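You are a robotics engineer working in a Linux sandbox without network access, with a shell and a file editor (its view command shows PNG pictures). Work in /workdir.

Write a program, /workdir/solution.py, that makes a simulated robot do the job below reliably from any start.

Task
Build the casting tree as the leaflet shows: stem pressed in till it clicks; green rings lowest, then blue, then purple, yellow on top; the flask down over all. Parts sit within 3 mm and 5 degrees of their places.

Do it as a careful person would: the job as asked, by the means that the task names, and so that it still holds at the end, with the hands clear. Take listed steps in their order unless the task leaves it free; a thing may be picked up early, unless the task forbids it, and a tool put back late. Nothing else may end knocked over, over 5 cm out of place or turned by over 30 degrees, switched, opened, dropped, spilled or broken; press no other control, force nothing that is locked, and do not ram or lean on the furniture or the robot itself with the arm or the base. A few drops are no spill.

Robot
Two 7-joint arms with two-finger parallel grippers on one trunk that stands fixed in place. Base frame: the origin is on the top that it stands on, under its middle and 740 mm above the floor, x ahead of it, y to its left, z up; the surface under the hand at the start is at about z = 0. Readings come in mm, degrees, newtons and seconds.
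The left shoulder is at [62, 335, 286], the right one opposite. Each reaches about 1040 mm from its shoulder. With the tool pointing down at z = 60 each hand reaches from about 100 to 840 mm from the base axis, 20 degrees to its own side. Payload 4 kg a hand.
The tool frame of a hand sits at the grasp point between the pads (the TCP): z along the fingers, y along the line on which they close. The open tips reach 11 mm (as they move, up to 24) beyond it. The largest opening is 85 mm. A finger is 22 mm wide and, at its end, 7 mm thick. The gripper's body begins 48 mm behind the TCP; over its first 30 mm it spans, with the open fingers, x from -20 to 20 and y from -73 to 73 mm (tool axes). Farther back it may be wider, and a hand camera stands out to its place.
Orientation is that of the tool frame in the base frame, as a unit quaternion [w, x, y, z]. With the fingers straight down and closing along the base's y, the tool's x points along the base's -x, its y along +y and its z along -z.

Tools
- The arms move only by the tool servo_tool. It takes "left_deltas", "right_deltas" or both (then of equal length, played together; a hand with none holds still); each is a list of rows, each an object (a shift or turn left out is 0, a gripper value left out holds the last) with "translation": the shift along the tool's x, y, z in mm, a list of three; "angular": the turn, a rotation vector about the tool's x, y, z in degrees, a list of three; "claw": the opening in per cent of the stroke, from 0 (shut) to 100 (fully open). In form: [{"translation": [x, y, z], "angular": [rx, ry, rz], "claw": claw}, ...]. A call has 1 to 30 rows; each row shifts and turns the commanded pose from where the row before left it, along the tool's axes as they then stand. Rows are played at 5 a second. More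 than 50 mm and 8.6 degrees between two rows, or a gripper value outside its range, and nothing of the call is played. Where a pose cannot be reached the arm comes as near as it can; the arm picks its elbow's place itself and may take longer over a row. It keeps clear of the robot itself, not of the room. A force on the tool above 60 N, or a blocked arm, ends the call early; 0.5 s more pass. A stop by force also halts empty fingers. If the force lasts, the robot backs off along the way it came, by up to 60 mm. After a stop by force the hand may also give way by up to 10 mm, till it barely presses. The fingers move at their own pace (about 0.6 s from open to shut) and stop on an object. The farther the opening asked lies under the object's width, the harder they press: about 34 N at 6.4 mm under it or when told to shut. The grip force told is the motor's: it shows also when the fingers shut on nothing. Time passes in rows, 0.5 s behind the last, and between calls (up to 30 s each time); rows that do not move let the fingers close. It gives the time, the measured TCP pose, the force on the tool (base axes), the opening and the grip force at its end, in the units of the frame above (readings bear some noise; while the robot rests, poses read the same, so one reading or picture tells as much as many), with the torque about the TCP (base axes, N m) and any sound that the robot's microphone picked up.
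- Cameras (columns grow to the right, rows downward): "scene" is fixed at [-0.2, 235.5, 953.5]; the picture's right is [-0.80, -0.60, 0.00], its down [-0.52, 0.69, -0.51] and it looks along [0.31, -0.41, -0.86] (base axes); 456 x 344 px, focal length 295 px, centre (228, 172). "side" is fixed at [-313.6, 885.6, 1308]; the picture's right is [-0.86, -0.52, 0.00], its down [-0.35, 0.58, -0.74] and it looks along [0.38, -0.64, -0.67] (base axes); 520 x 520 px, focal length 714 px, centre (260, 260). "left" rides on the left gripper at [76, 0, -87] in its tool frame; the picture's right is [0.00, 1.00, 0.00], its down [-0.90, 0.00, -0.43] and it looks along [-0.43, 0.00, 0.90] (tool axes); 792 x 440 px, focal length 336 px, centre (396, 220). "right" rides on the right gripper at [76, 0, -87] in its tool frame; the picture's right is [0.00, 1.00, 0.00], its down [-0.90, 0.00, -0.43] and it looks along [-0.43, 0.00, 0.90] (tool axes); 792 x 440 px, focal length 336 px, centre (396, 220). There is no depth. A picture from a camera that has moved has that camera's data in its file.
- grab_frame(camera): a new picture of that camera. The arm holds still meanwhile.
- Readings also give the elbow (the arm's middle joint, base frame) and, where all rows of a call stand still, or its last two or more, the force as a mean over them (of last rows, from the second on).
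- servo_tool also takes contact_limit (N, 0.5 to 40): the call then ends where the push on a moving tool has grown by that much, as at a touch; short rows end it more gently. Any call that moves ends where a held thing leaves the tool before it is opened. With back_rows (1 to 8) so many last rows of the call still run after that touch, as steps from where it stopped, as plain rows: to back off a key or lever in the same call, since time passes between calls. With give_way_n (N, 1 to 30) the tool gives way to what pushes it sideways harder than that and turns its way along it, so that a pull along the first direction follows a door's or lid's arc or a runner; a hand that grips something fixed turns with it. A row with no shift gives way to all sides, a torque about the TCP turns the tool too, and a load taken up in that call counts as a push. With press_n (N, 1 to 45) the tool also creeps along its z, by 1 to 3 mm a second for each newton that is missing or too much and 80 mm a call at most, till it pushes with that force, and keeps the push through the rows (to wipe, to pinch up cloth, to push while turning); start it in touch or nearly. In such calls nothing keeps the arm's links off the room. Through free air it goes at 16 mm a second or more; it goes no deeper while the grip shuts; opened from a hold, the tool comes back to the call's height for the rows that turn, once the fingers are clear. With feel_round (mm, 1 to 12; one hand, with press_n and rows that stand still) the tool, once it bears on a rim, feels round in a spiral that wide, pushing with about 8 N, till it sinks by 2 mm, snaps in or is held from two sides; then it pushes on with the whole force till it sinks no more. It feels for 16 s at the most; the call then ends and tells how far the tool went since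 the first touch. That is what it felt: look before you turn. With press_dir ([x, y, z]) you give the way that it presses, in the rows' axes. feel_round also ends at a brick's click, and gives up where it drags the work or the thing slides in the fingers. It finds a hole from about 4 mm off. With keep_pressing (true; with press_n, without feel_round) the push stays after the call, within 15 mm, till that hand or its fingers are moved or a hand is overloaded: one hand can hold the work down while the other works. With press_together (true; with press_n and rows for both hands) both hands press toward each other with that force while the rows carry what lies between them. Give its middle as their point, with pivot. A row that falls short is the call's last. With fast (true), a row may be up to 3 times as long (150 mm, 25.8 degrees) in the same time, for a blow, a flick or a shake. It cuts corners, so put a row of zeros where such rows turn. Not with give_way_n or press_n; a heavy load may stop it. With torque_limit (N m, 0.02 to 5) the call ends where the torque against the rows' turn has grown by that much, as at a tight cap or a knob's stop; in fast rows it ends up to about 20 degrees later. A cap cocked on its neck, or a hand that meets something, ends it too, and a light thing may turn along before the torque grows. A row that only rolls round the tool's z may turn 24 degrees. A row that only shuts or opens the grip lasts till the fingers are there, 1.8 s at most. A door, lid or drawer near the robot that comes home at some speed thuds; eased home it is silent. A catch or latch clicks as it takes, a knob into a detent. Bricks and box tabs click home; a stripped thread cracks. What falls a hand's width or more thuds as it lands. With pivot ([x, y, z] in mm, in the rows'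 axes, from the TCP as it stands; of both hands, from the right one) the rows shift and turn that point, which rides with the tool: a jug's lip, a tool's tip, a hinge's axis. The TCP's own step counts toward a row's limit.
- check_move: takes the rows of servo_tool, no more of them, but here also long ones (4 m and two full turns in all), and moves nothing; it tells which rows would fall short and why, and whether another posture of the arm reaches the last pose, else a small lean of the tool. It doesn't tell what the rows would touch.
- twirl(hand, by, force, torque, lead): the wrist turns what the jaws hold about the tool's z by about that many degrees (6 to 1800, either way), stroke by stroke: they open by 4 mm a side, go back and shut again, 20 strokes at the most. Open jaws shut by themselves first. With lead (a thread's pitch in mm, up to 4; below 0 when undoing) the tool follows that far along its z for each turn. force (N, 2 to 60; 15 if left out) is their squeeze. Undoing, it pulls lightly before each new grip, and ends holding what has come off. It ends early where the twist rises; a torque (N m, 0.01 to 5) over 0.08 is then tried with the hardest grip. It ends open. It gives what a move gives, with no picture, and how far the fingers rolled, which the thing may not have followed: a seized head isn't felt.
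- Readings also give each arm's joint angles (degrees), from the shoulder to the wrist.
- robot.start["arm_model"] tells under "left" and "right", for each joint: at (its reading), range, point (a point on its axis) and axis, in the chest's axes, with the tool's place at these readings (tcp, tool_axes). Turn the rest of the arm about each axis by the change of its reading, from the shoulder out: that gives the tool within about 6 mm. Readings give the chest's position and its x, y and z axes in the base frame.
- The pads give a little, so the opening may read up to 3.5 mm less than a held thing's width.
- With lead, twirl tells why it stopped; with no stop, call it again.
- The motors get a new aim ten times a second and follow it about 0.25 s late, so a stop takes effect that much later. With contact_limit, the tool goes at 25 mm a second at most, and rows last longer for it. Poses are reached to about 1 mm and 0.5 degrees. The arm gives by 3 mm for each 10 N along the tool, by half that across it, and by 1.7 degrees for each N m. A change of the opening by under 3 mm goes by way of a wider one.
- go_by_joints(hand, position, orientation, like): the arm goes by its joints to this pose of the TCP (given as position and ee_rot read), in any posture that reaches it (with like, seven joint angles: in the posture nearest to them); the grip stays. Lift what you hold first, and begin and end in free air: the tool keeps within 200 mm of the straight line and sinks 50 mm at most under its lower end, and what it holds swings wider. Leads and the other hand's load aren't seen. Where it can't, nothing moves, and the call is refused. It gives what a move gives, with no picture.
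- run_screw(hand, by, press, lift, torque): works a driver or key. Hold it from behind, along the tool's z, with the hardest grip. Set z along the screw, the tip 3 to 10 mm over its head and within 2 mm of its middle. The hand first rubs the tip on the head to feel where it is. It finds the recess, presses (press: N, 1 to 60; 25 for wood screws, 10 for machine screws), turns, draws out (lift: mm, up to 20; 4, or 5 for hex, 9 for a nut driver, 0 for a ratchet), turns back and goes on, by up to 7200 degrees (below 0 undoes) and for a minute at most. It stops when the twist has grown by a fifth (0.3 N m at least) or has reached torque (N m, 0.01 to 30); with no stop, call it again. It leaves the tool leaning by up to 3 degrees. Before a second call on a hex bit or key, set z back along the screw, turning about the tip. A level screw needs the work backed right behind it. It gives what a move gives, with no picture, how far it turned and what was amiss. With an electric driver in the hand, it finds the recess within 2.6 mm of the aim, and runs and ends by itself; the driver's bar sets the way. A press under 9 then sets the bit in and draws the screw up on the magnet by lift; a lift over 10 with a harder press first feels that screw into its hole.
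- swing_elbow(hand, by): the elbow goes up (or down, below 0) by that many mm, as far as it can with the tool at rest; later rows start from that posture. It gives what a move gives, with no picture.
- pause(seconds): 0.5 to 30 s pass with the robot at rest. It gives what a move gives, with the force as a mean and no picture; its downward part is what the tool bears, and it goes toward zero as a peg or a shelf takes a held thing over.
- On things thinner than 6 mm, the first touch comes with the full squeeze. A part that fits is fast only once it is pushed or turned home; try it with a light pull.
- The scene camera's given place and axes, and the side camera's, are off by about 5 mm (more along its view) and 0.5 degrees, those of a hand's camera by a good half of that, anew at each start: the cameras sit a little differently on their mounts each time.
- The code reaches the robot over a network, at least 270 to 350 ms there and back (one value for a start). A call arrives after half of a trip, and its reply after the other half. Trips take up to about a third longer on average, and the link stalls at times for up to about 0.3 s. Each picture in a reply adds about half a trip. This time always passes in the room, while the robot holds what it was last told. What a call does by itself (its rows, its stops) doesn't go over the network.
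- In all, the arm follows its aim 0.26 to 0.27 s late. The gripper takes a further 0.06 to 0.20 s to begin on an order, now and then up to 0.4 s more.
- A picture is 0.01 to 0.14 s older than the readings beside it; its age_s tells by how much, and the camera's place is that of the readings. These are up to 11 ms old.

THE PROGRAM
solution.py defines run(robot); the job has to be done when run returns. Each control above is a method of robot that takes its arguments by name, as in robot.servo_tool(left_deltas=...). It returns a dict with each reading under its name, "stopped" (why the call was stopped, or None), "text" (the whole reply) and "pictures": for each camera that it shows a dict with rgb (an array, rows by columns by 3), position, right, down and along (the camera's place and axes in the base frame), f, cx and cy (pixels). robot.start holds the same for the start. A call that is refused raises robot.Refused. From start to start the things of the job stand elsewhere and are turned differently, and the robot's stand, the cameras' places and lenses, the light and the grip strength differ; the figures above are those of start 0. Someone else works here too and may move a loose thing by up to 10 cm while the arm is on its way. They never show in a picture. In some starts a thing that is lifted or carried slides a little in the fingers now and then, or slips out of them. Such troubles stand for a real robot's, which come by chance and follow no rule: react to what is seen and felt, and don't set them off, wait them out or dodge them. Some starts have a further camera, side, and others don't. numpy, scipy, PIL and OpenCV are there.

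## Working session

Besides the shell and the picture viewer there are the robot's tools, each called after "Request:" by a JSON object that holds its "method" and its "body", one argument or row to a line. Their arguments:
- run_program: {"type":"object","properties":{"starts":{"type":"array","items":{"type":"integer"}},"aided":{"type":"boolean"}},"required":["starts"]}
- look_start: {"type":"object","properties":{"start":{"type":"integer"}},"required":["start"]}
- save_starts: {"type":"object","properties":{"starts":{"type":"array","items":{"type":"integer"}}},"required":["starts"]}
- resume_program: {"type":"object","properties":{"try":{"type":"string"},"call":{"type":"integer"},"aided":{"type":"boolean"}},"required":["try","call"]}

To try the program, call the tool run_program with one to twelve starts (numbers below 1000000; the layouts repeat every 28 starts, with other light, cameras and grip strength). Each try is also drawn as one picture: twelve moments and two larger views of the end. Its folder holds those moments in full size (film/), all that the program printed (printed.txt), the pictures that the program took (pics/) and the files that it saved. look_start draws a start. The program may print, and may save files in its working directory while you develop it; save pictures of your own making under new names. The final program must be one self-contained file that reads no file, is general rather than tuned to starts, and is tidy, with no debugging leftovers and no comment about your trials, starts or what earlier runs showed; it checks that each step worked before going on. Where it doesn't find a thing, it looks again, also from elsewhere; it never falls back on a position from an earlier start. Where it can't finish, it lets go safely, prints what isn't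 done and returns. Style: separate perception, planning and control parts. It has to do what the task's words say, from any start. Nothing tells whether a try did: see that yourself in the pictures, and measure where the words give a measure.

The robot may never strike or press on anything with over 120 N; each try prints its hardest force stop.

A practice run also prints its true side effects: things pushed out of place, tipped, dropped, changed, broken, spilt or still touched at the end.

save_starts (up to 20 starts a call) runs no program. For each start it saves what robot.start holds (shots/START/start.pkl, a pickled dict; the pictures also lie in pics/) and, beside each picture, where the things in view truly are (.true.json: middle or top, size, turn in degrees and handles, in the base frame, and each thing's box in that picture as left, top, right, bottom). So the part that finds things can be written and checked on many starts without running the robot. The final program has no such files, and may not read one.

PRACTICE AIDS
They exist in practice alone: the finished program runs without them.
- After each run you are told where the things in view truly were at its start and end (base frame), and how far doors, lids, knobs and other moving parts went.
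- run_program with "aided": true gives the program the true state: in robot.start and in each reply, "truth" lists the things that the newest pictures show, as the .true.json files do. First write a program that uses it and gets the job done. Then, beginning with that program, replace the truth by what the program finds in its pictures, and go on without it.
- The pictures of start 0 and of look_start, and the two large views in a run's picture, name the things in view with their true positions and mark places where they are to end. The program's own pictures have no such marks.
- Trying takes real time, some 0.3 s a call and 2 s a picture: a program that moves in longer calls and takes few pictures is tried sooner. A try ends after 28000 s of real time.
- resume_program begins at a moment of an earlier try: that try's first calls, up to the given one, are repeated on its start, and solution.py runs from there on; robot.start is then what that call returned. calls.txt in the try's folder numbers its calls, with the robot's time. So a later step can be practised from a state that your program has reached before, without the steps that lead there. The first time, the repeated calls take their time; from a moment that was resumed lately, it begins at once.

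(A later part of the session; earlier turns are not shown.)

Request:
{"method": "run_program", "body": {
  "starts": [140,143,146,149,152,162],
  "aided": true
}}

```text
start 140: the program ran to its end; ended at 2128 s after 1244 calls; force stops 0; side effects: none; picture: runs/024_start140/film.png
truly, at the start (base frame, mm): signet ring pattern middle [184.0, 71.0, 26.0], turned -97.0 degrees; signet ring pattern middle [174.0, 30.0, 26.0], turned -109.0 degrees; signet ring pattern middle [164.0, -11.0, 26.0], turned -101.0 degrees; signet ring pattern middle [154.0, -52.0, 26.0], turned -113.0 degrees; plain band pattern middle [229.0, 60.0, 25.0], turned -97.0 degrees; plain band pattern middle [219.0, 19.0, 25.0], turned -109.0 degrees; plain band pattern middle [209.0, -22.0, 25.0], turned -101.0 degrees; plain band pattern middle [199.0, -63.0, 25.0], turned -113.0 degrees; claw ring pattern middle [285.0, -270.0, 26.0], turned -80.0 degrees; claw ring pattern middle [287.0, -312.0, 26.0], turned -92.0 degrees; claw ring pattern middle [290.0, -354.0, 26.0], turned -84.0 degrees; claw ring pattern middle [292.0, -396.0, 26.0], turned -96.0 degrees; crest ring pattern middle [162.0, -209.0, 4.0], turned -85.0 degrees; casting flask middle [492.0, -447.0, 76.0], turned 159.0 degrees; wax stem middle [413.0, -264.0, 58.0], turned -146.0 degrees; casting tree leaflet middle [593.0, -39.0, 133.0], turned -98.0 degrees
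truly, at the end (base frame, mm): signet ring pattern middle [366.0, -132.0, 86.0], turned 137.0 degrees; signet ring pattern middle [333.0, -132.0, 86.0], turned -137.0 degrees; signet ring pattern middle [366.0, -167.0, 86.0], turned 44.0 degrees; signet ring pattern middle [332.0, -167.0, 86.0], turned -45.0 degrees; plain band pattern middle [448.0, -191.0, 4.0], turned 51.0 degrees; plain band pattern middle [349.0, -173.0, 113.0], turned -1.0 degrees; plain band pattern middle [349.0, -126.0, 113.0], turned 180.0 degrees; plain band pattern middle [326.0, -150.0, 112.0], turned -92.0 degrees; claw ring pattern middle [285.0, -270.0, 26.0], turned -80.0 degrees; claw ring pattern middle [287.0, -312.0, 26.0], turned -92.0 degrees; claw ring pattern middle [290.0, -354.0, 26.0], turned -84.0 degrees; claw ring pattern middle [292.0, -396.0, 26.0], turned -96.0 degrees; crest ring pattern middle [162.0, -209.0, 4.0], turned -85.0 degrees; casting flask middle [490.0, -340.0, 76.0], turned 25.0 degrees; wax stem middle [349.0, -150.0, 96.0], turned -90.0 degrees; green case middle [359.0, -655.0, 13.0], turned -87.0 degrees
Not finished, as repeats: Trying again: no hand can get at a blue part. Still to be built in: blue, purple, yellow, flask.

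start 143: the program ran to its end; ended at 3847 s after 2196 calls; force stops 0; side effects: ct signet2 on the floor; picture: runs/024_start143/film.png
truly, at the start (base frame, mm): signet ring pattern middle [231.0, 238.0, 26.0], turned -108.0 degrees; signet ring pattern middle [213.0, 200.0, 26.0], turned -120.0 degrees; signet ring pattern middle [195.0, 162.0, 26.0], turned -112.0 degrees; signet ring pattern middle [177.0, 124.0, 26.0], turned -124.0 degrees; plain band pattern middle [272.0, 218.0, 25.0], turned -108.0 degrees; plain band pattern middle [254.0, 180.0, 25.0], turned -120.0 degrees; plain band pattern middle [236.0, 142.0, 25.0], turned -112.0 degrees; plain band pattern middle [218.0, 104.0, 25.0], turned -124.0 degrees; claw ring pattern middle [208.0, -121.0, 26.0], turned -96.0 degrees; claw ring pattern middle [198.0, -162.0, 26.0], turned -108.0 degrees; claw ring pattern middle [189.0, -203.0, 26.0], turned -100.0 degrees; claw ring pattern middle [179.0, -243.0, 26.0], turned -112.0 degrees; crest ring pattern middle [597.0, -273.0, 4.0], turned -22.0 degrees; casting flask middle [415.0, -383.0, 76.0], turned 22.0 degrees; wax stem middle [313.0, 28.0, 58.0], turned -44.0 degrees; casting tree leaflet middle [603.0, -11.0, 133.0], turned -92.0 degrees
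truly, at the end (base frame, mm): signet ring pattern middle [366.0, -33.0, 86.0], turned -45.0 degrees; signet ring pattern middle [-466.0, 365.0, -736.0], turned 156.0 degrees; signet ring pattern middle [367.0, -67.0, 86.0], turned 46.0 degrees; signet ring pattern middle [332.0, -67.0, 86.0], turned -46.0 degrees; plain band pattern middle [275.0, 223.0, 25.0], turned -132.0 degrees; plain band pattern middle [257.0, 187.0, 25.0], turned -120.0 degrees; plain band pattern middle [239.0, 149.0, 25.0], turned -112.0 degrees; plain band pattern middle [222.0, 111.0, 25.0], turned -124.0 degrees; claw ring pattern middle [208.0, -121.0, 26.0], turned -96.0 degrees; claw ring pattern middle [198.0, -162.0, 26.0], turned -108.0 degrees; claw ring pattern middle [189.0, -203.0, 26.0], turned -100.0 degrees; claw ring pattern middle [179.0, -243.0, 26.0], turned -112.0 degrees; crest ring pattern middle [597.0, -273.0, 4.0], turned -22.0 degrees; casting flask middle [374.0, -370.0, 76.0], turned 20.0 degrees; wax stem middle [349.0, -50.0, 96.0], turned 0.0 degrees; green case middle [359.0, -555.0, 13.0], turned -87.0 degrees
Not finished, as repeats: Trying again: no green part was found. Still to be built in: green, blue, purple, yellow, flask.

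start 146: the program ran to its end; ended at 2181 s after 1244 calls; force stops 0; side effects: none; picture: runs/024_start146/film.png
truly, at the start (base frame, mm): signet ring pattern middle [187.0, 189.0, 26.0], turned -64.0 degrees; signet ring pattern middle [200.0, 150.0, 26.0], turned -76.0 degrees; signet ring pattern middle [214.0, 110.0, 26.0], turned -68.0 degrees; signet ring pattern middle [227.0, 70.0, 26.0], turned -80.0 degrees; plain band pattern middle [230.0, 204.0, 25.0], turned -64.0 degrees; plain band pattern middle [244.0, 164.0, 25.0], turned -76.0 degrees; plain band pattern middle [257.0, 125.0, 25.0], turned -68.0 degrees; plain band pattern middle [271.0, 85.0, 25.0], turned -80.0 degrees; claw ring pattern middle [290.0, -213.0, 26.0], turned -104.0 degrees; claw ring pattern middle [274.0, -252.0, 26.0], turned -116.0 degrees; claw ring pattern middle [259.0, -292.0, 26.0], turned -108.0 degrees; claw ring pattern middle [244.0, -331.0, 26.0], turned -120.0 degrees; crest ring pattern middle [359.0, 37.0, 7.0], turned -28.0 degrees; casting flask middle [433.0, -306.0, 76.0], turned -95.0 degrees; wax stem middle [507.0, 179.0, 58.0], turned 84.0 degrees; casting tree leaflet middle [616.0, -74.0, 133.0], turned -86.0 degrees
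truly, at the end (base frame, mm): signet ring pattern middle [367.0, -67.0, 86.0], turned 46.0 degrees; signet ring pattern middle [331.0, -67.0, 86.0], turned -46.0 degrees; signet ring pattern middle [332.0, -33.0, 86.0], turned 46.0 degrees; signet ring pattern middle [367.0, -33.0, 86.0], turned 133.0 degrees; plain band pattern middle [372.0, -50.0, 113.0], turned 89.0 degrees; plain band pattern middle [326.0, -50.0, 113.0], turned -91.0 degrees; plain band pattern middle [495.0, 4.0, 4.0], turned 164.0 degrees; plain band pattern middle [349.0, -73.0, 112.0], turned -1.0 degrees; claw ring pattern middle [290.0, -213.0, 26.0], turned -104.0 degrees; claw ring pattern middle [274.0, -252.0, 26.0], turned -116.0 degrees; claw ring pattern middle [259.0, -292.0, 26.0], turned -108.0 degrees; claw ring pattern middle [244.0, -331.0, 26.0], turned -120.0 degrees; crest ring pattern middle [359.0, 37.0, 7.0], turned -28.0 degrees; casting flask middle [459.0, -370.0, 76.0], turned 174.0 degrees; wax stem middle [349.0, -50.0, 96.0], turned 179.0 degrees; green case middle [359.0, -555.0, 13.0], turned -87.0 degrees
Not finished, as repeats: Trying again: no hand can get at a blue part. Still to be built in: blue, purple, yellow, flask.

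start 149: the program ran to its end; ended at 2096 s after 1221 calls; force stops 0; side effects: none; picture: runs/024_start149/film.png
truly, at the start (base frame, mm): signet ring pattern middle [185.0, 197.0, 26.0], turned -74.0 degrees; signet ring pattern middle [191.0, 155.0, 26.0], turned -86.0 degrees; signet ring pattern middle [197.0, 114.0, 26.0], turned -78.0 degrees; signet ring pattern middle [203.0, 72.0, 26.0], turned -90.0 degrees; plain band pattern middle [230.0, 204.0, 25.0], turned -74.0 degrees; plain band pattern middle [236.0, 162.0, 25.0], turned -86.0 degrees; plain band pattern middle [243.0, 121.0, 25.0], turned -78.0 degrees; plain band pattern middle [249.0, 79.0, 25.0], turned -90.0 degrees; claw ring pattern middle [114.0, -99.0, 26.0], turned -94.0 degrees; claw ring pattern middle [106.0, -140.0, 26.0], turned -106.0 degrees; claw ring pattern middle [98.0, -182.0, 26.0], turned -98.0 degrees; claw ring pattern middle [90.0, -223.0, 26.0], turned -110.0 degrees; crest ring pattern middle [180.0, -19.0, 4.0], turned -83.0 degrees; casting flask middle [389.0, -244.0, 76.0], turned -152.0 degrees; wax stem middle [387.0, -96.0, 58.0], turned 28.0 degrees; casting tree leaflet middle [573.0, -50.0, 133.0], turned -90.0 degrees
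truly, at the end (base frame, mm): signet ring pattern middle [316.0, -32.0, 86.0], turned -43.0 degrees; signet ring pattern middle [316.0, -67.0, 86.0], turned -135.0 degrees; signet ring pattern middle [282.0, -32.0, 86.0], turned -137.0 degrees; signet ring pattern middle [282.0, -68.0, 86.0], turned 137.0 degrees; plain band pattern middle [276.0, -50.0, 112.0], turned 91.0 degrees; plain band pattern middle [299.0, -27.0, 113.0], turned 180.0 degrees; plain band pattern middle [323.0, -50.0, 112.0], turned -87.0 degrees; plain band pattern middle [299.0, -73.0, 113.0], turned 180.0 degrees; claw ring pattern middle [190.0, -110.0, 13.0], turned 78.0 degrees; claw ring pattern middle [316.0, -67.0, 140.0], turned 44.0 degrees; claw ring pattern middle [282.0, -67.0, 140.0], turned -45.0 degrees; claw ring pattern middle [91.0, -223.0, 26.0], turned -110.0 degrees; crest ring pattern middle [179.0, -20.0, 4.0], turned -81.0 degrees; casting flask middle [389.0, -244.0, 76.0], turned -152.0 degrees; wax stem middle [299.0, -50.0, 96.0], turned -90.0 degrees; green case middle [309.0, -555.0, 13.0], turned -87.0 degrees
Not finished, as repeats: Trying again: there is no place for the purple part as it is held. Still to be built in: purple, yellow, flask.

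start 152: the program ran to its end; ended at 3341 s after 1858 calls; force stops 0; side effects: none; picture: runs/024_start152/film.png
truly, at the start (base frame, mm): signet ring pattern middle [243.0, 82.0, 26.0], turned -73.0 degrees; signet ring pattern middle [250.0, 41.0, 26.0], turned -85.0 degrees; signet ring pattern middle [257.0, -1.0, 26.0], turned -77.0 degrees; signet ring pattern middle [264.0, -42.0, 26.0], turned -89.0 degrees; plain band pattern middle [289.0, 90.0, 25.0], turned -73.0 degrees; plain band pattern middle [296.0, 48.0, 25.0], turned -85.0 degrees; plain band pattern middle [303.0, 7.0, 25.0], turned -77.0 degrees; plain band pattern middle [310.0, -34.0, 25.0], turned -89.0 degrees; claw ring pattern middle [371.0, -300.0, 26.0], turned -112.0 degrees; claw ring pattern middle [350.0, -336.0, 26.0], turned -124.0 degrees; claw ring pattern middle [329.0, -373.0, 26.0], turned -116.0 degrees; claw ring pattern middle [309.0, -409.0, 26.0], turned -128.0 degrees; crest ring pattern middle [446.0, -202.0, 4.0], turned 57.0 degrees; casting flask middle [551.0, -449.0, 76.0], turned -11.0 degrees; wax stem middle [255.0, -110.0, 58.0], turned -67.0 degrees; stem rest middle [419.0, 0.0, 9.0], turned -90.0 degrees
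truly, at the end (base frame, mm): signet ring pattern middle [367.0, -167.0, 86.0], turned 47.0 degrees; signet ring pattern middle [332.0, -167.0, 86.0], turned -45.0 degrees; signet ring pattern middle [331.0, -133.0, 86.0], turned 47.0 degrees; signet ring pattern middle [367.0, -133.0, 86.0], turned 133.0 degrees; plain band pattern middle [325.0, -149.0, 112.0], turned -56.0 degrees; plain band pattern middle [349.0, -126.0, 112.0], turned 0.0 degrees; plain band pattern middle [321.0, -136.0, 116.0], turned -66.0 degrees; plain band pattern middle [349.0, -173.0, 112.0], turned 179.0 degrees; claw ring pattern middle [371.0, -300.0, 26.0], turned -112.0 degrees; claw ring pattern middle [350.0, -336.0, 26.0], turned -124.0 degrees; claw ring pattern middle [329.0, -373.0, 26.0], turned -116.0 degrees; claw ring pattern middle [309.0, -409.0, 26.0], turned -128.0 degrees; crest ring pattern middle [446.0, -202.0, 4.0], turned 57.0 degrees; casting flask middle [481.0, -439.0, 76.0], turned -160.0 degrees; wax stem middle [349.0, -150.0, 96.0], turned -180.0 degrees; green case middle [359.0, -655.0, 13.0], turned -87.0 degrees
Not finished, as repeats: Trying again: no blue part was found. Still to be built in: blue, purple, yellow, flask.

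start 162: the program ran to its end; ended at 1776 s after 1003 calls; force stops 0; side effects: none; picture: runs/024_start162/film.png
truly, at the start (base frame, mm): signet ring pattern middle [213.0, 156.0, 26.0], turned -108.0 degrees; signet ring pattern middle [195.0, 118.0, 26.0], turned -120.0 degrees; signet ring pattern middle [177.0, 80.0, 26.0], turned -112.0 degrees; signet ring pattern middle [159.0, 42.0, 26.0], turned -124.0 degrees; plain band pattern middle [255.0, 136.0, 25.0], turned -108.0 degrees; plain band pattern middle [237.0, 98.0, 25.0], turned -120.0 degrees; plain band pattern middle [219.0, 60.0, 25.0], turned -112.0 degrees; plain band pattern middle [201.0, 22.0, 25.0], turned -124.0 degrees; claw ring pattern middle [189.0, -236.0, 26.0], turned -48.0 degrees; crest ring pattern middle [414.0, -402.0, 4.0], turned 103.0 degrees; casting flask middle [436.0, -275.0, 76.0], turned 40.0 degrees; wax stem middle [247.0, -106.0, 58.0], turned -116.0 degrees; casting tree leaflet middle [631.0, -97.0, 133.0], turned -91.0 degrees; drilled block middle [244.0, -274.0, 8.0], turned -55.0 degrees; stem rest middle [419.0, 50.0, 9.0], turned -90.0 degrees; green case middle [359.0, -605.0, 13.0], turned -87.0 degrees
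truly, at the end (base frame, mm): signet ring pattern middle [366.0, -82.0, 86.0], turned 137.0 degrees; signet ring pattern middle [366.0, -117.0, 86.0], turned 45.0 degrees; signet ring pattern middle [332.0, -82.0, 86.0], turned 43.0 degrees; signet ring pattern middle [332.0, -118.0, 86.0], turned -43.0 degrees; plain band pattern middle [515.0, -203.0, 4.0], turned -13.0 degrees; plain band pattern middle [349.0, -123.0, 113.0], turned -180.0 degrees; plain band pattern middle [373.0, -100.0, 112.0], turned 92.0 degrees; plain band pattern middle [326.0, -100.0, 112.0], turned 90.0 degrees; claw ring pattern middle [189.0, -236.0, 26.0], turned -48.0 degrees; claw ring pattern middle [213.0, -270.0, 26.0], turned -60.0 degrees; claw ring pattern middle [237.0, -305.0, 26.0], turned -52.0 degrees; claw ring pattern middle [261.0, -339.0, 26.0], turned -64.0 degrees; crest ring pattern middle [414.0, -402.0, 4.0], turned 103.0 degrees; casting flask middle [416.0, -269.0, 76.0], turned -21.0 degrees; wax stem middle [349.0, -100.0, 96.0], turned -90.0 degrees; green case middle [359.0, -605.0, 13.0], turned -87.0 degrees
Not finished, as repeats: Trying again: there is no place for the flask part as it is held. Still to be built in: blue, purple, yellow, flask.
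```

```bash
cd /workdir/runs; for r in 024_*; do echo == $r; grep -E "DROPPED|TROUBLE|CHOOSE|STOCK|Traceback|judge" $r/log.txt | grep -v "test drop" | sed -E 's/hold \[.*yaw[-0-9.]+ to/to/; s/STOCK missing (\[[^]]*\]).*/STOCK \1/; s/(judge [0-9]+ [a-z]+ q[0-9.]+ [A-Za-z]+).*/\1/; s/ +/ /g; s/^\[ ?([0-9]+)\.[0-9] [0-9]+\]/\1/; s/\.( |\])/\1/g' | grep -v "judge.*True" | awk '{k=$0; sub(/^[0-9]+ /,"",k); if (k!=p) print; p=k}' | cut -c1-100 | grep -v "STOCK \[\]" ; done | head -230
```

```text
== 024_start140
97 CHOOSE stem [ 412 -264 109] right cost 2.1 to [ 349 -150 147] True
173 DROPPED ('stem', 0) 7 12 [ 395 -218 298]
267 CHOOSE stem [ 393 -218 109] right cost 2.1 to [ 349 -150 147] True
387 CHOOSE green [184 71 35] right cost 5.1 to [ 369 -129 93] True
457 CHOOSE green [164 -11 35] right cost 5.7 to [ 369 -170 93] True
531 CHOOSE green [174 30 35] right cost 3.2 to [ 328 -129 93] True
577 DROPPED ('green', 2) 1 11 [180 30 110]
667 CHOOSE green [174 28 35] left cost 3.0 to [ 328 -129 93] True
747 CHOOSE green [155 -54 35] left cost 3.4 to [ 328 -170 93] True
813 CHOOSE blue [199 -64 35] left cost 4.9 to [ 320 -150 120] True
880 CHOOSE blue [219 17 34] left cost 5.1 to [ 349 -121 120] True
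923 DROPPED ('blue', 1) 14 16 [329 -80 212]
1016 CHOOSE blue [208 -23 35] right cost 3.0 to [ 349 -121 120] True
1094 CHOOSE blue [229 58 35] right cost 3.1 to [ 378 -150 120] True
1140 DROPPED ('blue', 2) 32 33 [ 396 -139 215]
1238 STOCK ['blue']
1350 CHOOSE blue [267 -19 3] right cost 4.7 to [ 349 -150 174] False
1466 CHOOSE blue [ 349 -150 174] right cost 3.0 to [ 349 -179 120] True
1538 CHOOSE flask [ 492 -448 152] right cost 1.4 to [ 535 -345 152] False
1694 CHOOSE flask [ 479 -384 152] right cost 2.4 to [335 100 152] False
1875 TROUBLE no hand can get at a blue part
1989 TROUBLE no hand can get at a blue part
2102 TROUBLE no hand can get at a blue part
== 024_start143
114 CHOOSE stem [313 27 109] left cost 1.4 to [349 -50 147] True
225 CHOOSE green [230 238 35] left cost 5.3 to [328 -70 93] True
266 DROPPED ('green', 0) 2 16 [238 235 146]
358 CHOOSE green [176 124 35] right cost 5.4 to [328 -70 93] True
448 CHOOSE green [194 162 35] right cost 5.3 to [369 -70 93] True
531 CHOOSE green [212 200 35] right cost 3.5 to [328 -29 93] True
576 DROPPED ('green', 2) 10 11 [297 8 208]
668 STOCK ['green']
897 CHOOSE green [262 235 18] right cost 10.9 to [349 -50 174] False
1024 CHOOSE green [349 -50 174] right cost 3.2 to [369 -29 93] True
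1100 CHOOSE flask [ 415 -383 152] right cost 1.4 to [ 385 -275 152] False
1259 STOCK ['green']
1490 CHOOSE flask [ 376 -368 152] right cost 2.0 to [ 390 -255 152] False
1671 STOCK ['green']
1782 TROUBLE no hand can get at a green part
1907 STOCK ['green']
2138 TROUBLE no green part was found
2261 STOCK ['green']
2480 TROUBLE no hand can get at a green part
2607 STOCK ['green']
2834 TROUBLE no green part was found
2953 STOCK ['green']
3071 TROUBLE no hand can get at a green part
3200 STOCK ['green']
3437 TROUBLE no green part was found
3557 STOCK ['green']
3808 TROUBLE no green part was found
== 024_start146
102 CHOOSE stem [507 179 109] left cost 1.3 to [349 -49 147] True
219 CHOOSE green [227 70 35] left cost 4.9 to [370 -29 93] True
286 CHOOSE green [214 110 35] right cost 5.5 to [329 -29 94] True
383 CHOOSE green [187 190 35] right cost 5.8 to [369 -70 93] True
423 DROPPED ('green', 2) 5 21 [213 181 218]
516 CHOOSE green [200 150 35] left cost 3.4 to [328 -70 93] True
603 CHOOSE green [154 293 11] left cost 25.2 to [470 200 15] False
641 TROUBLE the hand touched something on its way to the green part
736 CHOOSE green [154 289 11] right cost 25.9 to [145 -70 21] False
775 CHOOSE green [154 290 11] right cost 26.1 to [145 -70 21] False
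816 DROPPED ('green', 3) 2 16 [156 288 130]
912 CHOOSE green [143 315 12] left cost 24.5 to [470 200 15] False
1017 CHOOSE green [471 213 4] left cost 4.1 to [349 -50 174] False
1098 CHOOSE green [349 -50 174] left cost 3.3 to [369 -70 93] True
1165 CHOOSE blue [271 86 35] left cost 4.7 to [349 -79 120] True
1252 CHOOSE blue [230 205 35] left cost 5.1 to [378 -50 120] True
1328 CHOOSE blue [258 125 35] right cost 5.3 to [349 -21 120] True
1396 DROPPED ('blue', 2) 31 54 [326 48 208]
1499 CHOOSE blue [244 164 35] left cost 3.2 to [320 -49 120] True
1581 CHOOSE flask [ 433 -306 152] right cost 1.9 to [ 515 -380 152] False
1739 CHOOSE flask [ 465 -370 152] right cost 2.0 to [145 -65 152] False
1924 TROUBLE no hand can get at a blue part
2030 TROUBLE no hand can get at a blue part
2145 TROUBLE no hand can get at a blue part
== 024_start149
103 CHOOSE stem [386 -96 109] left cost 1.3 to [299 -50 147] True
174 TROUBLE the stem part has slipped in the fingers
260 CHOOSE green [204 73 35] left cost 4.8 to [319 -29 93] True
301 DROPPED ('green', 0) 9 23 [245 52 212]
395 CHOOSE green [191 156 35] right cost 5.5 to [320 -70 93] True
488 CHOOSE green [197 114 35] right cost 3.1 to [278 -29 93] True
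562 CHOOSE green [185 197 35] right cost 4.1 to [319 -29 93] True
637 CHOOSE green [236 -4 11] right cost 27.6 to [ 535 -370 24] False
673 TROUBLE the hand touched something on its way to the green part
764 CHOOSE green [236 -4 12] left cost 31.7 to [ 535 -370 15] False
863 CHOOSE green [ 517 -371 4] right cost 5.4 to [299 -50 174] False
881 TROUBLE there is no clear way for the right hand
881 CHOOSE green [ 517 -371 4] right cost 6.0 to [299 -50 174] False
973 CHOOSE green [299 -50 174] left cost 3.2 to [279 -70 93] True
1064 CHOOSE blue [249 79 34] left cost 4.4 to [328 -50 120] True
1108 DROPPED ('blue', 0) 11 29 [286 42 215]
1201 CHOOSE blue [243 121 35] right cost 4.8 to [328 -50 120] True
1289 CHOOSE blue [237 162 35] right cost 5.1 to [299 -21 120] True
1367 CHOOSE blue [231 204 35] right cost 4.0 to [270 -50 120] True
1452 CHOOSE blue [159 -52 3] right cost 20.2 to [ 535 -370 6] False
1533 CHOOSE blue [ 536 -371 3] right cost 5.4 to [299 -50 174] False
1616 CHOOSE blue [299 -50 174] right cost 3.1 to [299 -79 120] True
1684 CHOOSE purple [114 -99 34] right cost 4.3 to [320 -70 147] True
1725 DROPPED ('purple', 0) 6 27 [133 -99 253]
1817 CHOOSE purple [ 106 -140 34] left cost 5.0 to [320 -70 147] True
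1908 CHOOSE purple [ 98 -181 34] left cost 4.5 to [279 -70 147] True
1980 CHOOSE purple [ 90 -223 34] left cost 5.1 to [279 -29 147] True
2025 TROUBLE there is no clear way for the left hand
2025 TROUBLE there is no place for the purple part as it is held
2042 TROUBLE there is no clear way for the left hand
2042 TROUBLE there is no place for the purple part as it is held
2053 TROUBLE there is no clear way for the left hand
2053 TROUBLE there is no place for the purple part as it is held
2064 TROUBLE there is no clear way for the left hand
2064 TROUBLE there is no place for the purple part as it is held
== 024_start152
98 CHOOSE stem [ 254 -110 109] left cost 1.7 to [ 349 -150 147] True
230 CHOOSE green [264 -42 35] left cost 5.1 to [ 370 -129 93] True
306 CHOOSE green [257 -1 35] left cost 5.3 to [ 329 -129 93] True
376 CHOOSE green [243 82 35] right cost 5.5 to [ 369 -170 93] True
458 CHOOSE green [250 41 35] left cost 4.0 to [ 328 -170 93] True
542 CHOOSE blue [288 90 35] left cost 4.8 to [ 320 -150 120] True
613 CHOOSE blue [309 -34 35] left cost 5.0 to [ 378 -150 120] True
659 DROPPED ('blue', 1) 13 29 [352 -80 218]
756 CHOOSE blue [295 49 35] right cost 4.6 to [ 349 -121 120] True
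851 CHOOSE blue [302 7 35] right cost 3.2 to [ 378 -150 120] True
891 DROPPED ('blue', 2) 0 29 [310 9 73]
985 CHOOSE blue [202 -88 3] left cost 4.9 to [ 349 -150 174] False
1099 CHOOSE blue [ 349 -150 174] right cost 3.6 to [ 349 -179 120] True
1171 CHOOSE blue [283 36 18] right cost 4.6 to [ 349 -150 174] False
1200 TROUBLE the blue part is not where it was
1297 CHOOSE blue [287 -6 18] right cost 5.3 to [ 349 -150 174] False
1389 DROPPED ('blue', 3) 24 37 [ 310 -116 209]
1486 STOCK ['blue']
1725 CHOOSE flask [ 550 -449 152] right cost 3.4 to [145 155 152] False
1914 STOCK ['blue']
2162 CHOOSE flask [ 489 -471 152] right cost 3.4 to [145 150 152] False
2353 STOCK ['blue']
2589 TROUBLE no blue part was found
2710 STOCK ['blue']
2951 TROUBLE no blue part was found
3070 STOCK ['blue']
3310 TROUBLE no blue part was found
== 024_start162
106 CHOOSE stem [ 247 -106 109] left cost 1.3 to [ 349 -100 147] True
232 CHOOSE green [159 42 35] left cost 5.0 to [329 -79 93] True
274 DROPPED ('green', 0) 0 10 [165 38 77]
368 CHOOSE green [159 39 35] left cost 4.1 to [ 328 -120 93] True
463 CHOOSE green [213 156 35] left cost 4.9 to [369 -79 93] True
538 CHOOSE green [177 80 35] right cost 5.4 to [ 369 -120 93] True
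593 DROPPED ('green', 2) 2 28 [184 76 149]
684 CHOOSE green [179 77 35] right cost 4.1 to [329 -79 93] True
789 CHOOSE green [196 118 35] left cost 4.5 to [ 369 -120 93] True
865 CHOOSE blue [255 136 35] left cost 4.6 to [ 378 -100 120] True
920 DROPPED ('blue', 0) 28 29 [400 -93 217]
1018 CHOOSE blue [238 98 35] right cost 4.8 to [ 349 -129 120] True
1108 CHOOSE blue [219 60 35] right cost 4.7 to [ 378 -100 120] True
1185 CHOOSE blue [201 22 35] right cost 3.0 to [349 -71 120] True
1228 DROPPED ('blue', 2) 2 42 [197 25 143]
1331 CHOOSE blue [202 56 18] right cost 5.6 to [ 349 -100 174] False
1445 CHOOSE blue [ 349 -100 174] right cost 3.2 to [ 320 -100 120] True
1513 CHOOSE flask [ 436 -275 152] right cost 2.1 to [360 155 152] False
1668 CHOOSE flask [ 415 -269 152] left cost 2.3 to [460 160 152] False
1728 TROUBLE there is no clear way for the left hand
1728 TROUBLE there is no place for the flask part as it is held
1733 TROUBLE there is no clear way for the left hand
1733 TROUBLE there is no place for the flask part as it is held
1738 TROUBLE there is no clear way for the left hand
1738 TROUBLE there is no place for the flask part as it is held
1742 TROUBLE there is no clear way for the left hand
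1742 TROUBLE there is no place for the flask part as it is held
1771 TROUBLE the left hand fell short of its goal
```

```bash
cd /workdir; ls; wc -l src/*; cat mk.sh; ls tries 2>/dev/null | tail; ls -d */ | head -50
```

```text
__pycache__
dev
mk.sh
pics
runs
shots
solution.py
src
start0
tools_list.py
v
   107 src/1_geometry.py
   160 src/2_models.py
   131 src/3a_camera.py
   124 src/3b_calib.py
   261 src/3c_fit.py
   176 src/3d_bench.py
    77 src/4a_kin.py
   322 src/4b_plan.py
   157 src/5_control.py
   449 src/6_job.py
    75 src/log.py
    21 src/t_drop.py
    21 src/t_flask.py
    22 src/t_survey.py
  2103 total
#!/bin/bash
cd /workdir; cat src/[0-9]*.py > solution.py; [ "$1" = final ] || cat src/log.py >> solution.py; python3 -m py_compile solution.py && wc -l solution.py
__pycache__/
dev/
pics/
runs/
shots/
src/
start0/
v/
```

```bash
cd /workdir; cat src/6_job.py
```

```text
# ======================================================================================
# The job
# ======================================================================================

# Where the right hand looks from (x, y, z, yaw, lean); the left one mirrors it about the bench's middle.
LOOKOUTS = [(400, -400, 335, 85, 0), (470, -330, 335, 130, 0), (540, -250, 345, 180, 14),
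            (330, -170, 335, 180, -4), (400, -130, 335, 230, 10), (340, -330, 335, 262, 0)]
SEARCH = 1.4 * np.array([0 * UP, 0 * UP, NORTH, -NORTH, EAST, -EAST, 0 * UP, 2 * NORTH, -2 * NORTH])
MOST_STEPS, MOST_TROUBLES = 50, 14


class Builder:
    def __init__(self, robot):
        self.robot = robot
        self.arms = [Arm(robot, "right"), Arm(robot, "left")]
        for arm, other in itertools.permutations(self.arms):
            arm.chain.posts += other.chain.links(other.chain.solve([other.parking])[0], LINK_RADIUS + 14)
        self.bench = Bench()
        self.surveys = self.clearings = 0
        self.outdated = True

    # Getting about

    def go(self, arm, goal, gap=None, high=False, onward=()):
        """Takes the tool to a pose in free air, from which it can go onward, once the other arm is out of the way."""
        for other in self.arms:
            if other is not arm and other.busy:
                self.park(other)
        arm.busy = True
        with arm.remembering_failure(goal):
            self.travel(arm, goal, gap, high, onward)

    def travel(self, arm, goal, gap, high, onward=()):
        balls, step = hand_balls(max(gap or 0, arm.gap)), 45
        if arm.load:
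            balls = np.r_[balls, load_balls(arm.load.kind, arm.hold)]
            step = 20 if arm.load.kind == "flask" else 35
        routes = plan_routes(None if high else Scene(self.bench), arm.chain, arm.joints, arm.aim, goal, balls, step)
        rows = next((rows for rows in routes if arm.reaches(rows, goal, *onward)), None)
        if rows is None:
            raise NoWay(f"there is no clear way for the {arm.name} hand")
        arm.follow(rows, gap=gap, rest=3)
        above = arm.aim
        arm.settle()
        distance, angle = arm.pose.apart(above)
        if distance > 8 or angle > 3:
            raise Trouble(f"the {arm.name} hand fell short of its goal")
        arm.lift_elbow()
        if above.apart(goal)[0] > 1 and arm.move(above, goal, step=20, touch=3, rest=1):
            raise Trouble(f"the {arm.name} hand touched something on its way down")

    def park(self, arm):
        try:
            self.travel(arm, arm.parking, None, True)
        except Trouble:
            if arm.aim.p[2] < CEILING:
                arm.move(arm.aim.shifted(UP * (CEILING + 20 - arm.aim.p[2])), step=20)
            arm.go_by_joints(arm.parking)
        arm.busy = False

    # Looking

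    def survey(self):
        """Looks over the whole bench with both hands, and again from elsewhere while something is in doubt."""
        views = []
        for shift, swing in ((0, 0), (45, 25), (-45, -25)):
            for arm in sorted(self.arms, key=lambda arm: not arm.busy):
                own = []
                for x, y, z, yaw, lean in LOOKOUTS:
                    place = [x - abs(shift), y + shift if arm.side < 0 else -130 - y - shift, z]
                    try:
                        self.go(arm, pointing_down(place, -arm.side * (yaw + swing), lean), STROKE, high=True)
                    except NoWay:
                        self.park(arm)
                    own.append(arm.look())
                if not self.surveys:
                    calibrate(own)
                views += own
            self.surveys += 1
            self.bench.take_stock(views)
            if not self.bench.in_doubt():
                break
        self.outdated = False

    def look(self, arm):
        """Takes a picture, and notes if it shows that the flask has been moved."""
        view, base = arm.look(), self.bench.one("base")
        self.outdated |= any(has_gone(flask, view, base) for flask in self.bench.all("flask", "loose"))
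        return view

    def measure_hold(self, arm):
        """Takes a picture and learns from it how the load sits in the hand."""
        view = self.look(arm)
        if not arm.holds_load:
            raise Trouble(f"the {arm.load.kind} part is not in the hand")
        found = locate_held(arm.load.kind, arm.grasp, view)
        distance, angle = arm.grasp.apart(found.pose)
        slipped = distance > 2 or angle > 3
        seen = found.quality > (GOOD if slipped else 0.3)
        if seen:
            arm.hold, arm.grasp = found.pose, found.pose if slipped else arm.grasp
        return view, seen

    def confirm_hold(self, arm):
        """Measures the hold, and calls for a new plan if it has changed much."""
        view, seen = self.measure_hold(arm)
        distance, angle = arm.hold.apart(arm.planned_hold)
        if distance > 3 or angle > 6:
            raise Slipped(f"the {arm.load.kind} part has slipped in the fingers")
        return view, seen

    def views_of_tree(self, arm, count, distance=200):
        """Pictures of the tree from several sides."""
        base, scene, views = self.bench.one("base").pose, Scene(self.bench), []
        for yaw in np.linspace(0, 360, count, endpoint=False):
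            poses = []
            for lean, swing in itertools.product((-15, -5, 5), (0, 20, -20, 40, -40)):
                tool = pointing_down(np.zeros(3), yaw + swing, lean)
                camera = tool @ CAMERA_MOUNT
                poses.append(tool.shifted(base(UP * 125) - distance * camera.axis - camera.p))
            usable = (arm.chain.solve(poses)[1] > 8) & (scene.clearance(poses, hand_balls(STROKE)) > 12)
            for pose in itertools.islice(itertools.compress(poses, usable), 3):
                with contextlib.suppress(NoWay):
                    self.go(arm, pose, STROKE)
                    views.append(self.look(arm))
                    break
        return views

    # Picking up

    def choose(self, kind):
        """The thing to take next, the plan for it, and whether that builds it in or only puts it by.

        The flask is cleared away where it hinders, and where it may hide a part that is missing.
        """
        bench, flasks = self.bench, self.bench.all("flask", "loose") if kind != "flask" else []
        things = bench.all(kind, "askew")[:1] or bench.all(kind, "loose")
        if things:
            targets = homes(bench.without(things[0]), kind)
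            choice = plan_next(bench, things, targets, self.arms)
            if choice:
                return *choice, True
            if things[0].home:
                things[0].place = "built"
                raise Trouble(f"no hand can get at the {kind} ring that sits askew")
            if flasks and plan_next(bench.without(flasks[0]), things, targets, self.arms):
                things = flasks
        choice = plan_putting_by(bench, things, self.arms)
        if not choice and self.clearings < 2:
            choice = plan_putting_by(bench, flasks, self.arms)
        if not choice:
            raise Trouble(f"no hand can get at a {kind} part" if things else f"no {kind} part was found")
        return *choice, False

    def pick(self, thing, plan):
        """Looks at the thing from close by and takes it. Returns False if it needs a new plan."""
        arm, hold, kind = plan.arm, plan.grip.hold, thing.kind
        thing.pose = plan.grip.pose
        planned = thing.pose @ hold.inverse()
        try:
            onward = [planned, planned.shifted(way_out(thing))]
            self.go(arm, backed(planned, HOVER), opening(plan.grip.width), onward=onward)
        except NoWay:
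            return False
        found = locate(thing, [self.look(arm)])
        if found is None:
            self.bench.unconfirmed.append(thing.pose.p)
            arm.failures.append(backed(planned, HOVER))
            raise Trouble(f"the {kind} part is not where it was")
        if self.outdated:
            raise Trouble("the flask is not where it was")
        thing.pose = min(alike(kind, found.pose), key=lambda pose: pose.apart(thing.pose)[1])
        tool = thing.pose @ hold.inverse()
        distance, angle = tool.apart(planned)
        if distance > 3 or angle > (2.5 if thing.lying else 6):
            return False
        with arm.remembering_failure(backed(tool, HOVER)):
            self.take(arm, thing, hold, plan.grip.width)
        return True

    @staticmethod
    def take(arm, thing, hold, width):
        tool, kind = thing.pose @ hold.inverse(), thing.kind
        arm.creep(backed(tool, 24), -10 * tool.axis)
        if arm.move(tool.shifted(UP * 3 * thing.lying), step=4, touch=3.5, rest=1):
            raise Trouble(f"the hand touched something on its way to the {kind} part")
        arm.settle()
        if thing.lying and arm.move(tool, step=0.7, touch=2):
            arm.move(arm.aim.shifted(UP * 1.5))
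        grasp = arm.pose.inverse() @ thing.pose
        grasp.p[1] = hold.p[1]
        arm.shut()
        if abs(arm.gap - width) > (3.5 if width == WIDTHS[kind] else 0.7 * width):
            raise Trouble(f"the fingers missed the {kind} part")
        step = way_out(thing)
        arm.load, arm.hold, arm.grasp, arm.width = thing, grasp, grasp, width
        thing.place, thing.home = "held", None
        arm.move(arm.aim.shifted(step), step=5, rest=1)

    # Putting in place

    def deliver(self, arm, home=None):
        """Builds in what the hand holds, best at this home. Without one, or where it cannot, it puts it by."""
        kind = arm.load.kind
        build_in = {"stem": self.press_stem, "flask": self.lower_flask}.get(kind, self.insert_ring)
        self.measure_hold(arm)
        for _ in range(4):
            target, building = self.carry(arm, home)
            with contextlib.suppress(Slipped):
                return (build_in if building else self.put_by)(arm, target)
        raise Trouble(f"the {kind} part keeps slipping")

    def carry(self, arm, home):
        """Takes the load to before a target. Returns that, and whether it is a home rather than a resting place."""
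        thing, options = arm.load, [Grip(None, arm.hold, arm.width, 0)]
        arm.planned_hold = arm.hold
        for building in (True, False) if home else (False,):
            if building:
                targets = [(pose, 6.0 * (pose.apart(home)[0] > 5)) for pose, _ in homes(self.bench, thing.kind)]
            else:
                targets = resting_places(self.bench, thing, self.arms)
            for _ in range(3):
                plan = plan_transfer(self.bench, thing, targets, [arm], options)
                if plan is None:
                    break
                tool = plan.target @ arm.hold.inverse()
                with contextlib.suppress(NoWay):
                    self.go(arm, tool.shifted(approach(thing.kind, plan.target)), onward=[tool, backed(tool, HOVER)])
                    return plan.target, building
        raise Trouble(f"there is no place for the {thing.kind} part as it is held")

    @staticmethod
    def let_go(arm, pose, place):
        thing = arm.load
        arm.open(opening(arm.width))
        thing.pose, thing.place = pose, place
        arm.move(backed(arm.aim, 20), step=4, rest=0)
        arm.move(backed(arm.aim, HOVER - 20), step=12, rest=1)

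    def put_by(self, arm, target):
        thing = arm.load
        if thing.kind in RINGS and target.p[2] > STEM_SEAT:
            self.feel_into(arm, target)
            return self.let_go(arm, seated(target), "askew")
        self.confirm_hold(arm)
        tool = target @ arm.hold.inverse()
        arm.move(tool.shifted(UP * 12), step=15)
        arm.settle()
        lowest = tool.shifted(-UP * 6 * (arm.width == WIDTHS[thing.kind]))
        arm.move(tool.shifted(UP * 10), lowest, step=1.5, touch=6 if thing.kind == "flask" else 2)
        self.let_go(arm, arm.pose @ arm.hold, "loose")
        if thing.kind in RINGS:
            thing.pose = ring_at(thing.kind, np.r_[thing.pose.p[:2], 4], [self.look(arm)], 8).pose
        self.outdated |= locate(thing, [self.look(arm)]) is None

    def line_up(self, arm, target, distance, landmark):
        """Holds the load before its target. Returns the target as this hand's camera sees it from there."""
        for _ in range(4):
            before = arm.hold
            arm.move((target @ before.inverse()).shifted(target.axis * distance), step=8)
            view, seen = self.confirm_hold(arm)
            if seen and before.apart(arm.hold)[0] < 2 and before.apart(arm.hold)[1] < 3:
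                found = fit(landmark.kind, landmark.pose, [view], np.array([1, 1, 0.3, 0.1, 0.1, 0.5]))
                return target.shifted((found.pose.p - landmark.pose.p) * (found.quality > 0.4))
        raise Trouble(f"the {arm.load.kind} part cannot be made out in the hand")

    @staticmethod
    def push_in(arm, target, start, force):
        """Pushes the load along the target's axis until it meets this force. Returns how much is left to go."""
        tool = target @ arm.hold.inverse()
        if start:
            arm.creep(tool.shifted(target.axis * start), target.axis * 6)
        ahead = ((arm.pose @ arm.hold).p - target.p) @ target.axis
        arm.move(tool.shifted(target.axis * (ahead - 1)), tool.shifted(-target.axis * 2.5), step=1.3, touch=force)
        return float(((arm.pose @ arm.hold).p - target.p) @ target.axis)

    def press_stem(self, arm, home):
        stem = arm.load
        for aside in 0.6 * SEARCH:
            target = self.line_up(arm, home, STANDOFFS["stem"], self.bench.one("base")) @ Pose(aside)
            arm.heard = ""
            left = 9 + self.push_in(arm, target.shifted(UP * 9), STEM_HOLE_DEPTH - 5, 6)
            if left < 9:
                self.measure_hold(arm)
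                left = self.push_in(arm, target, 0, 18)
            if "snap" in arm.heard:
                self.let_go(arm, home, "built")
                return self.measure_tree(arm, stem)
            arm.move(arm.aim.shifted(home.axis * (STANDOFFS["stem"] - left)), step=4)
        raise Trouble("the stem does not click in")

    def measure_tree(self, arm, stem):
        found = fit("stem", stem.pose, self.views_of_tree(arm, 3), np.array([1.5, 1.5, 1.5, 1, 1, 2]))
        if found.quality < GOOD or abs(found.pose.p[2] - stem.pose.p[2]) > 3:
            stem.place = "loose"
            raise Trouble("the stem does not sit in the base")
        stem.pose = found.pose

    def feel_into(self, arm, socket):
        """Puts the held ring's peg into a socket, trying around it where the peg catches."""
        kind = arm.load.kind
        for aside in SEARCH:
            target = self.line_up(arm, socket, STANDOFFS[kind] - 4, self.bench.one("stem")) @ Pose(aside)
            left = self.push_in(arm, target, SOCKET_DEPTH + 3, 5)
            if 2.5 <= left < SOCKET_DEPTH - 3:
                left = self.push_in(arm, target, 0, 9)
            if left < 2.5:
                return
            arm.move(arm.aim.shifted(socket.axis * (SOCKET_DEPTH + 6 - left)), step=4, rest=0)
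        arm.failures.append(backed(socket @ arm.hold.inverse(), HOVER))
        raise Trouble(f"the {kind} ring does not go into its socket")

    def insert_ring(self, arm, home):
        ring = arm.load
        self.feel_into(arm, home)
        ring.home = home
        self.let_go(arm, seated(home), "built")
        self.check_rings(arm, [ring], [self.look(arm)])

    def check_rings(self, arm, rings, views):
        """Marks the rings that are gone from their sockets or sit badly; in doubt it looks from more sides."""
        verdicts = [judge_ring(ring.kind, ring.home, views) for ring in rings]
        if len(views) < 3 and not all(right and found.quality > 0.35 for found, right in verdicts):
            views = views + self.views_of_tree(arm, 3)
            verdicts = [judge_ring(ring.kind, ring.home, views) for ring in rings]
        for ring, (found, right) in zip(rings, verdicts):
            if found.quality < 0.15:
                ring.place, self.outdated = "loose", True
            elif not right and ring.tries < 3:
                ring.pose, ring.place, ring.tries = found.pose, "askew", ring.tries + 1

    def lower_flask(self, arm, home):
        flask = arm.load
        for _ in range(3):
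            for height, next_height in ((STANDOFFS["flask"] - 6, 100), (96, 27)):
                self.measure_hold(arm)
                tool = home @ arm.hold.inverse()
                arm.creep(tool.shifted(UP * height), UP * 4)
                if arm.move(tool.shifted(UP * next_height), step=4, touch=2.5):
                    break
            else:
                if self.seat_flask(arm, home):
                    self.let_go(arm, home, "built")
                    return self.check_flask(arm, flask)
            arm.move(arm.aim.shifted(UP * 12), step=4)
            self.measure_hold(arm)
            arm.move((home @ arm.hold.inverse()).shifted(UP * STANDOFFS["flask"]), step=6)
        raise Trouble("the flask does not go down over the tree")

    def seat_flask(self, arm, home):
        """Feels the flask into the base. Its edge slides down the lip under the hand, but catches across from it."""
        near = unit((arm.pose.p - home.p) * [1, 1, 0])
        for toward, aside in ((2, 0), (2, 1.3), (2, -1.3), (3, 0), (1, 0)):
            self.measure_hold(arm)
            left = self.push_in(arm, home.shifted(toward * near + aside * np.cross(UP, near)), 16, 8)
            if left < 3:
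                return True
            arm.move(arm.aim.shifted(UP * max(4, 22 - left)), step=4)
        return False

    def check_flask(self, arm, flask):
        views = [arm.look()]
        for _ in range(2):
            found = fit("flask", flask.pose, views, np.array([3, 3, 3, 1.5, 1.5, 0]), reaches=(10, 6, 3, 1.5, 1.5))
            if found.quality > 0.3 and np.linalg.norm(found.pose.p - flask.pose.p) < 2.8:
                return
            views += self.views_of_tree(arm, 2, 290)
        flask.pose, flask.place = (found.pose, "askew") if found.quality > 0.3 else (flask.pose, "loose")
        raise Trouble("the flask does not sit on the base")

    # The whole

    def undone(self):
        """The kinds of parts that are not all built in, in the order in which they are due."""
        return [kind for kind in ORDER if len(self.bench.all(kind, "built")) < COUNTS[kind]]

    def step(self):
        """Builds in one part, or does what has to come before that."""
        if self.outdated:
            self.survey()
        if not self.bench.one("base"):
            raise Stuck("the base was not found")
        if self.undone()[0] == "flask" and not self.bench.all("flask", "askew"):
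            arm = next(arm for arm in self.arms if arm.busy)
            self.check_rings(arm, [ring for ring in self.bench.things if ring.home], self.views_of_tree(arm, 4))
            if self.outdated:
                return
        kind = self.undone()[0]
        for _ in range(7):
            thing, plan, building = self.choose(kind)
            if self.pick(thing, plan):
                if thing.kind != kind:
                    self.clearings, self.outdated = self.clearings + 1, True
                return self.deliver(plan.arm, plan.target if building else None)
        raise Trouble(f"the {kind} part cannot be made out")

    def free_hands(self):
        """Puts by what a hand still holds, and gets the fingers clear of what is around them."""
        for arm in self.arms:
            if arm.busy:
                arm.settle()
                if arm.load and arm.holds_load:
                    self.deliver(arm)
                    continue
                if arm.load:
                    arm.load.place = "loose"
                arm.open(max(arm.gap + 8, 20) if arm.gap < 30 else arm.gap)
                if arm.aim.p[2] < CEILING:
                    arm.move(backed(arm.aim, 30), step=6)

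    def build(self):
        troubles, troubled = 0, False
        for _ in range(MOST_STEPS):
            if not self.undone():
                return
            try:
                if troubled:
                    self.free_hands()
                troubled = False
                self.step()
            except (Trouble, self.robot.Refused) as trouble:
                troubles, troubled, self.outdated = troubles + 1, True, True
                print(f"Trying again: {trouble}")
                if troubles > MOST_TROUBLES:
                    raise Stuck(str(trouble))
        raise Stuck("too many steps had to be repeated")

    def withdraw(self):
        """Ends with the hands empty and away from the work."""
        for arm in self.arms:
            with contextlib.suppress(Trouble, self.robot.Refused):
                if arm.load:
                    self.free_hands()
            with contextlib.suppress(Trouble, self.robot.Refused):
                if arm.load:
                    arm.move(arm.aim.shifted(-UP * arm.aim.p[2]), step=5, touch=2 + 4 * (arm.load.kind == "flask"))
                    self.let_go(arm, arm.pose @ arm.hold, "loose")
                if arm.busy:
                    self.park(arm)


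def run(robot):
    builder = Builder(robot)
    try:
        builder.build()
        print("The casting tree is built.")
    except Stuck as reason:
        print(f"Not finished, as {reason}. Still to be built in: {', '.join(builder.undone())}.")
    builder.withdraw()
```

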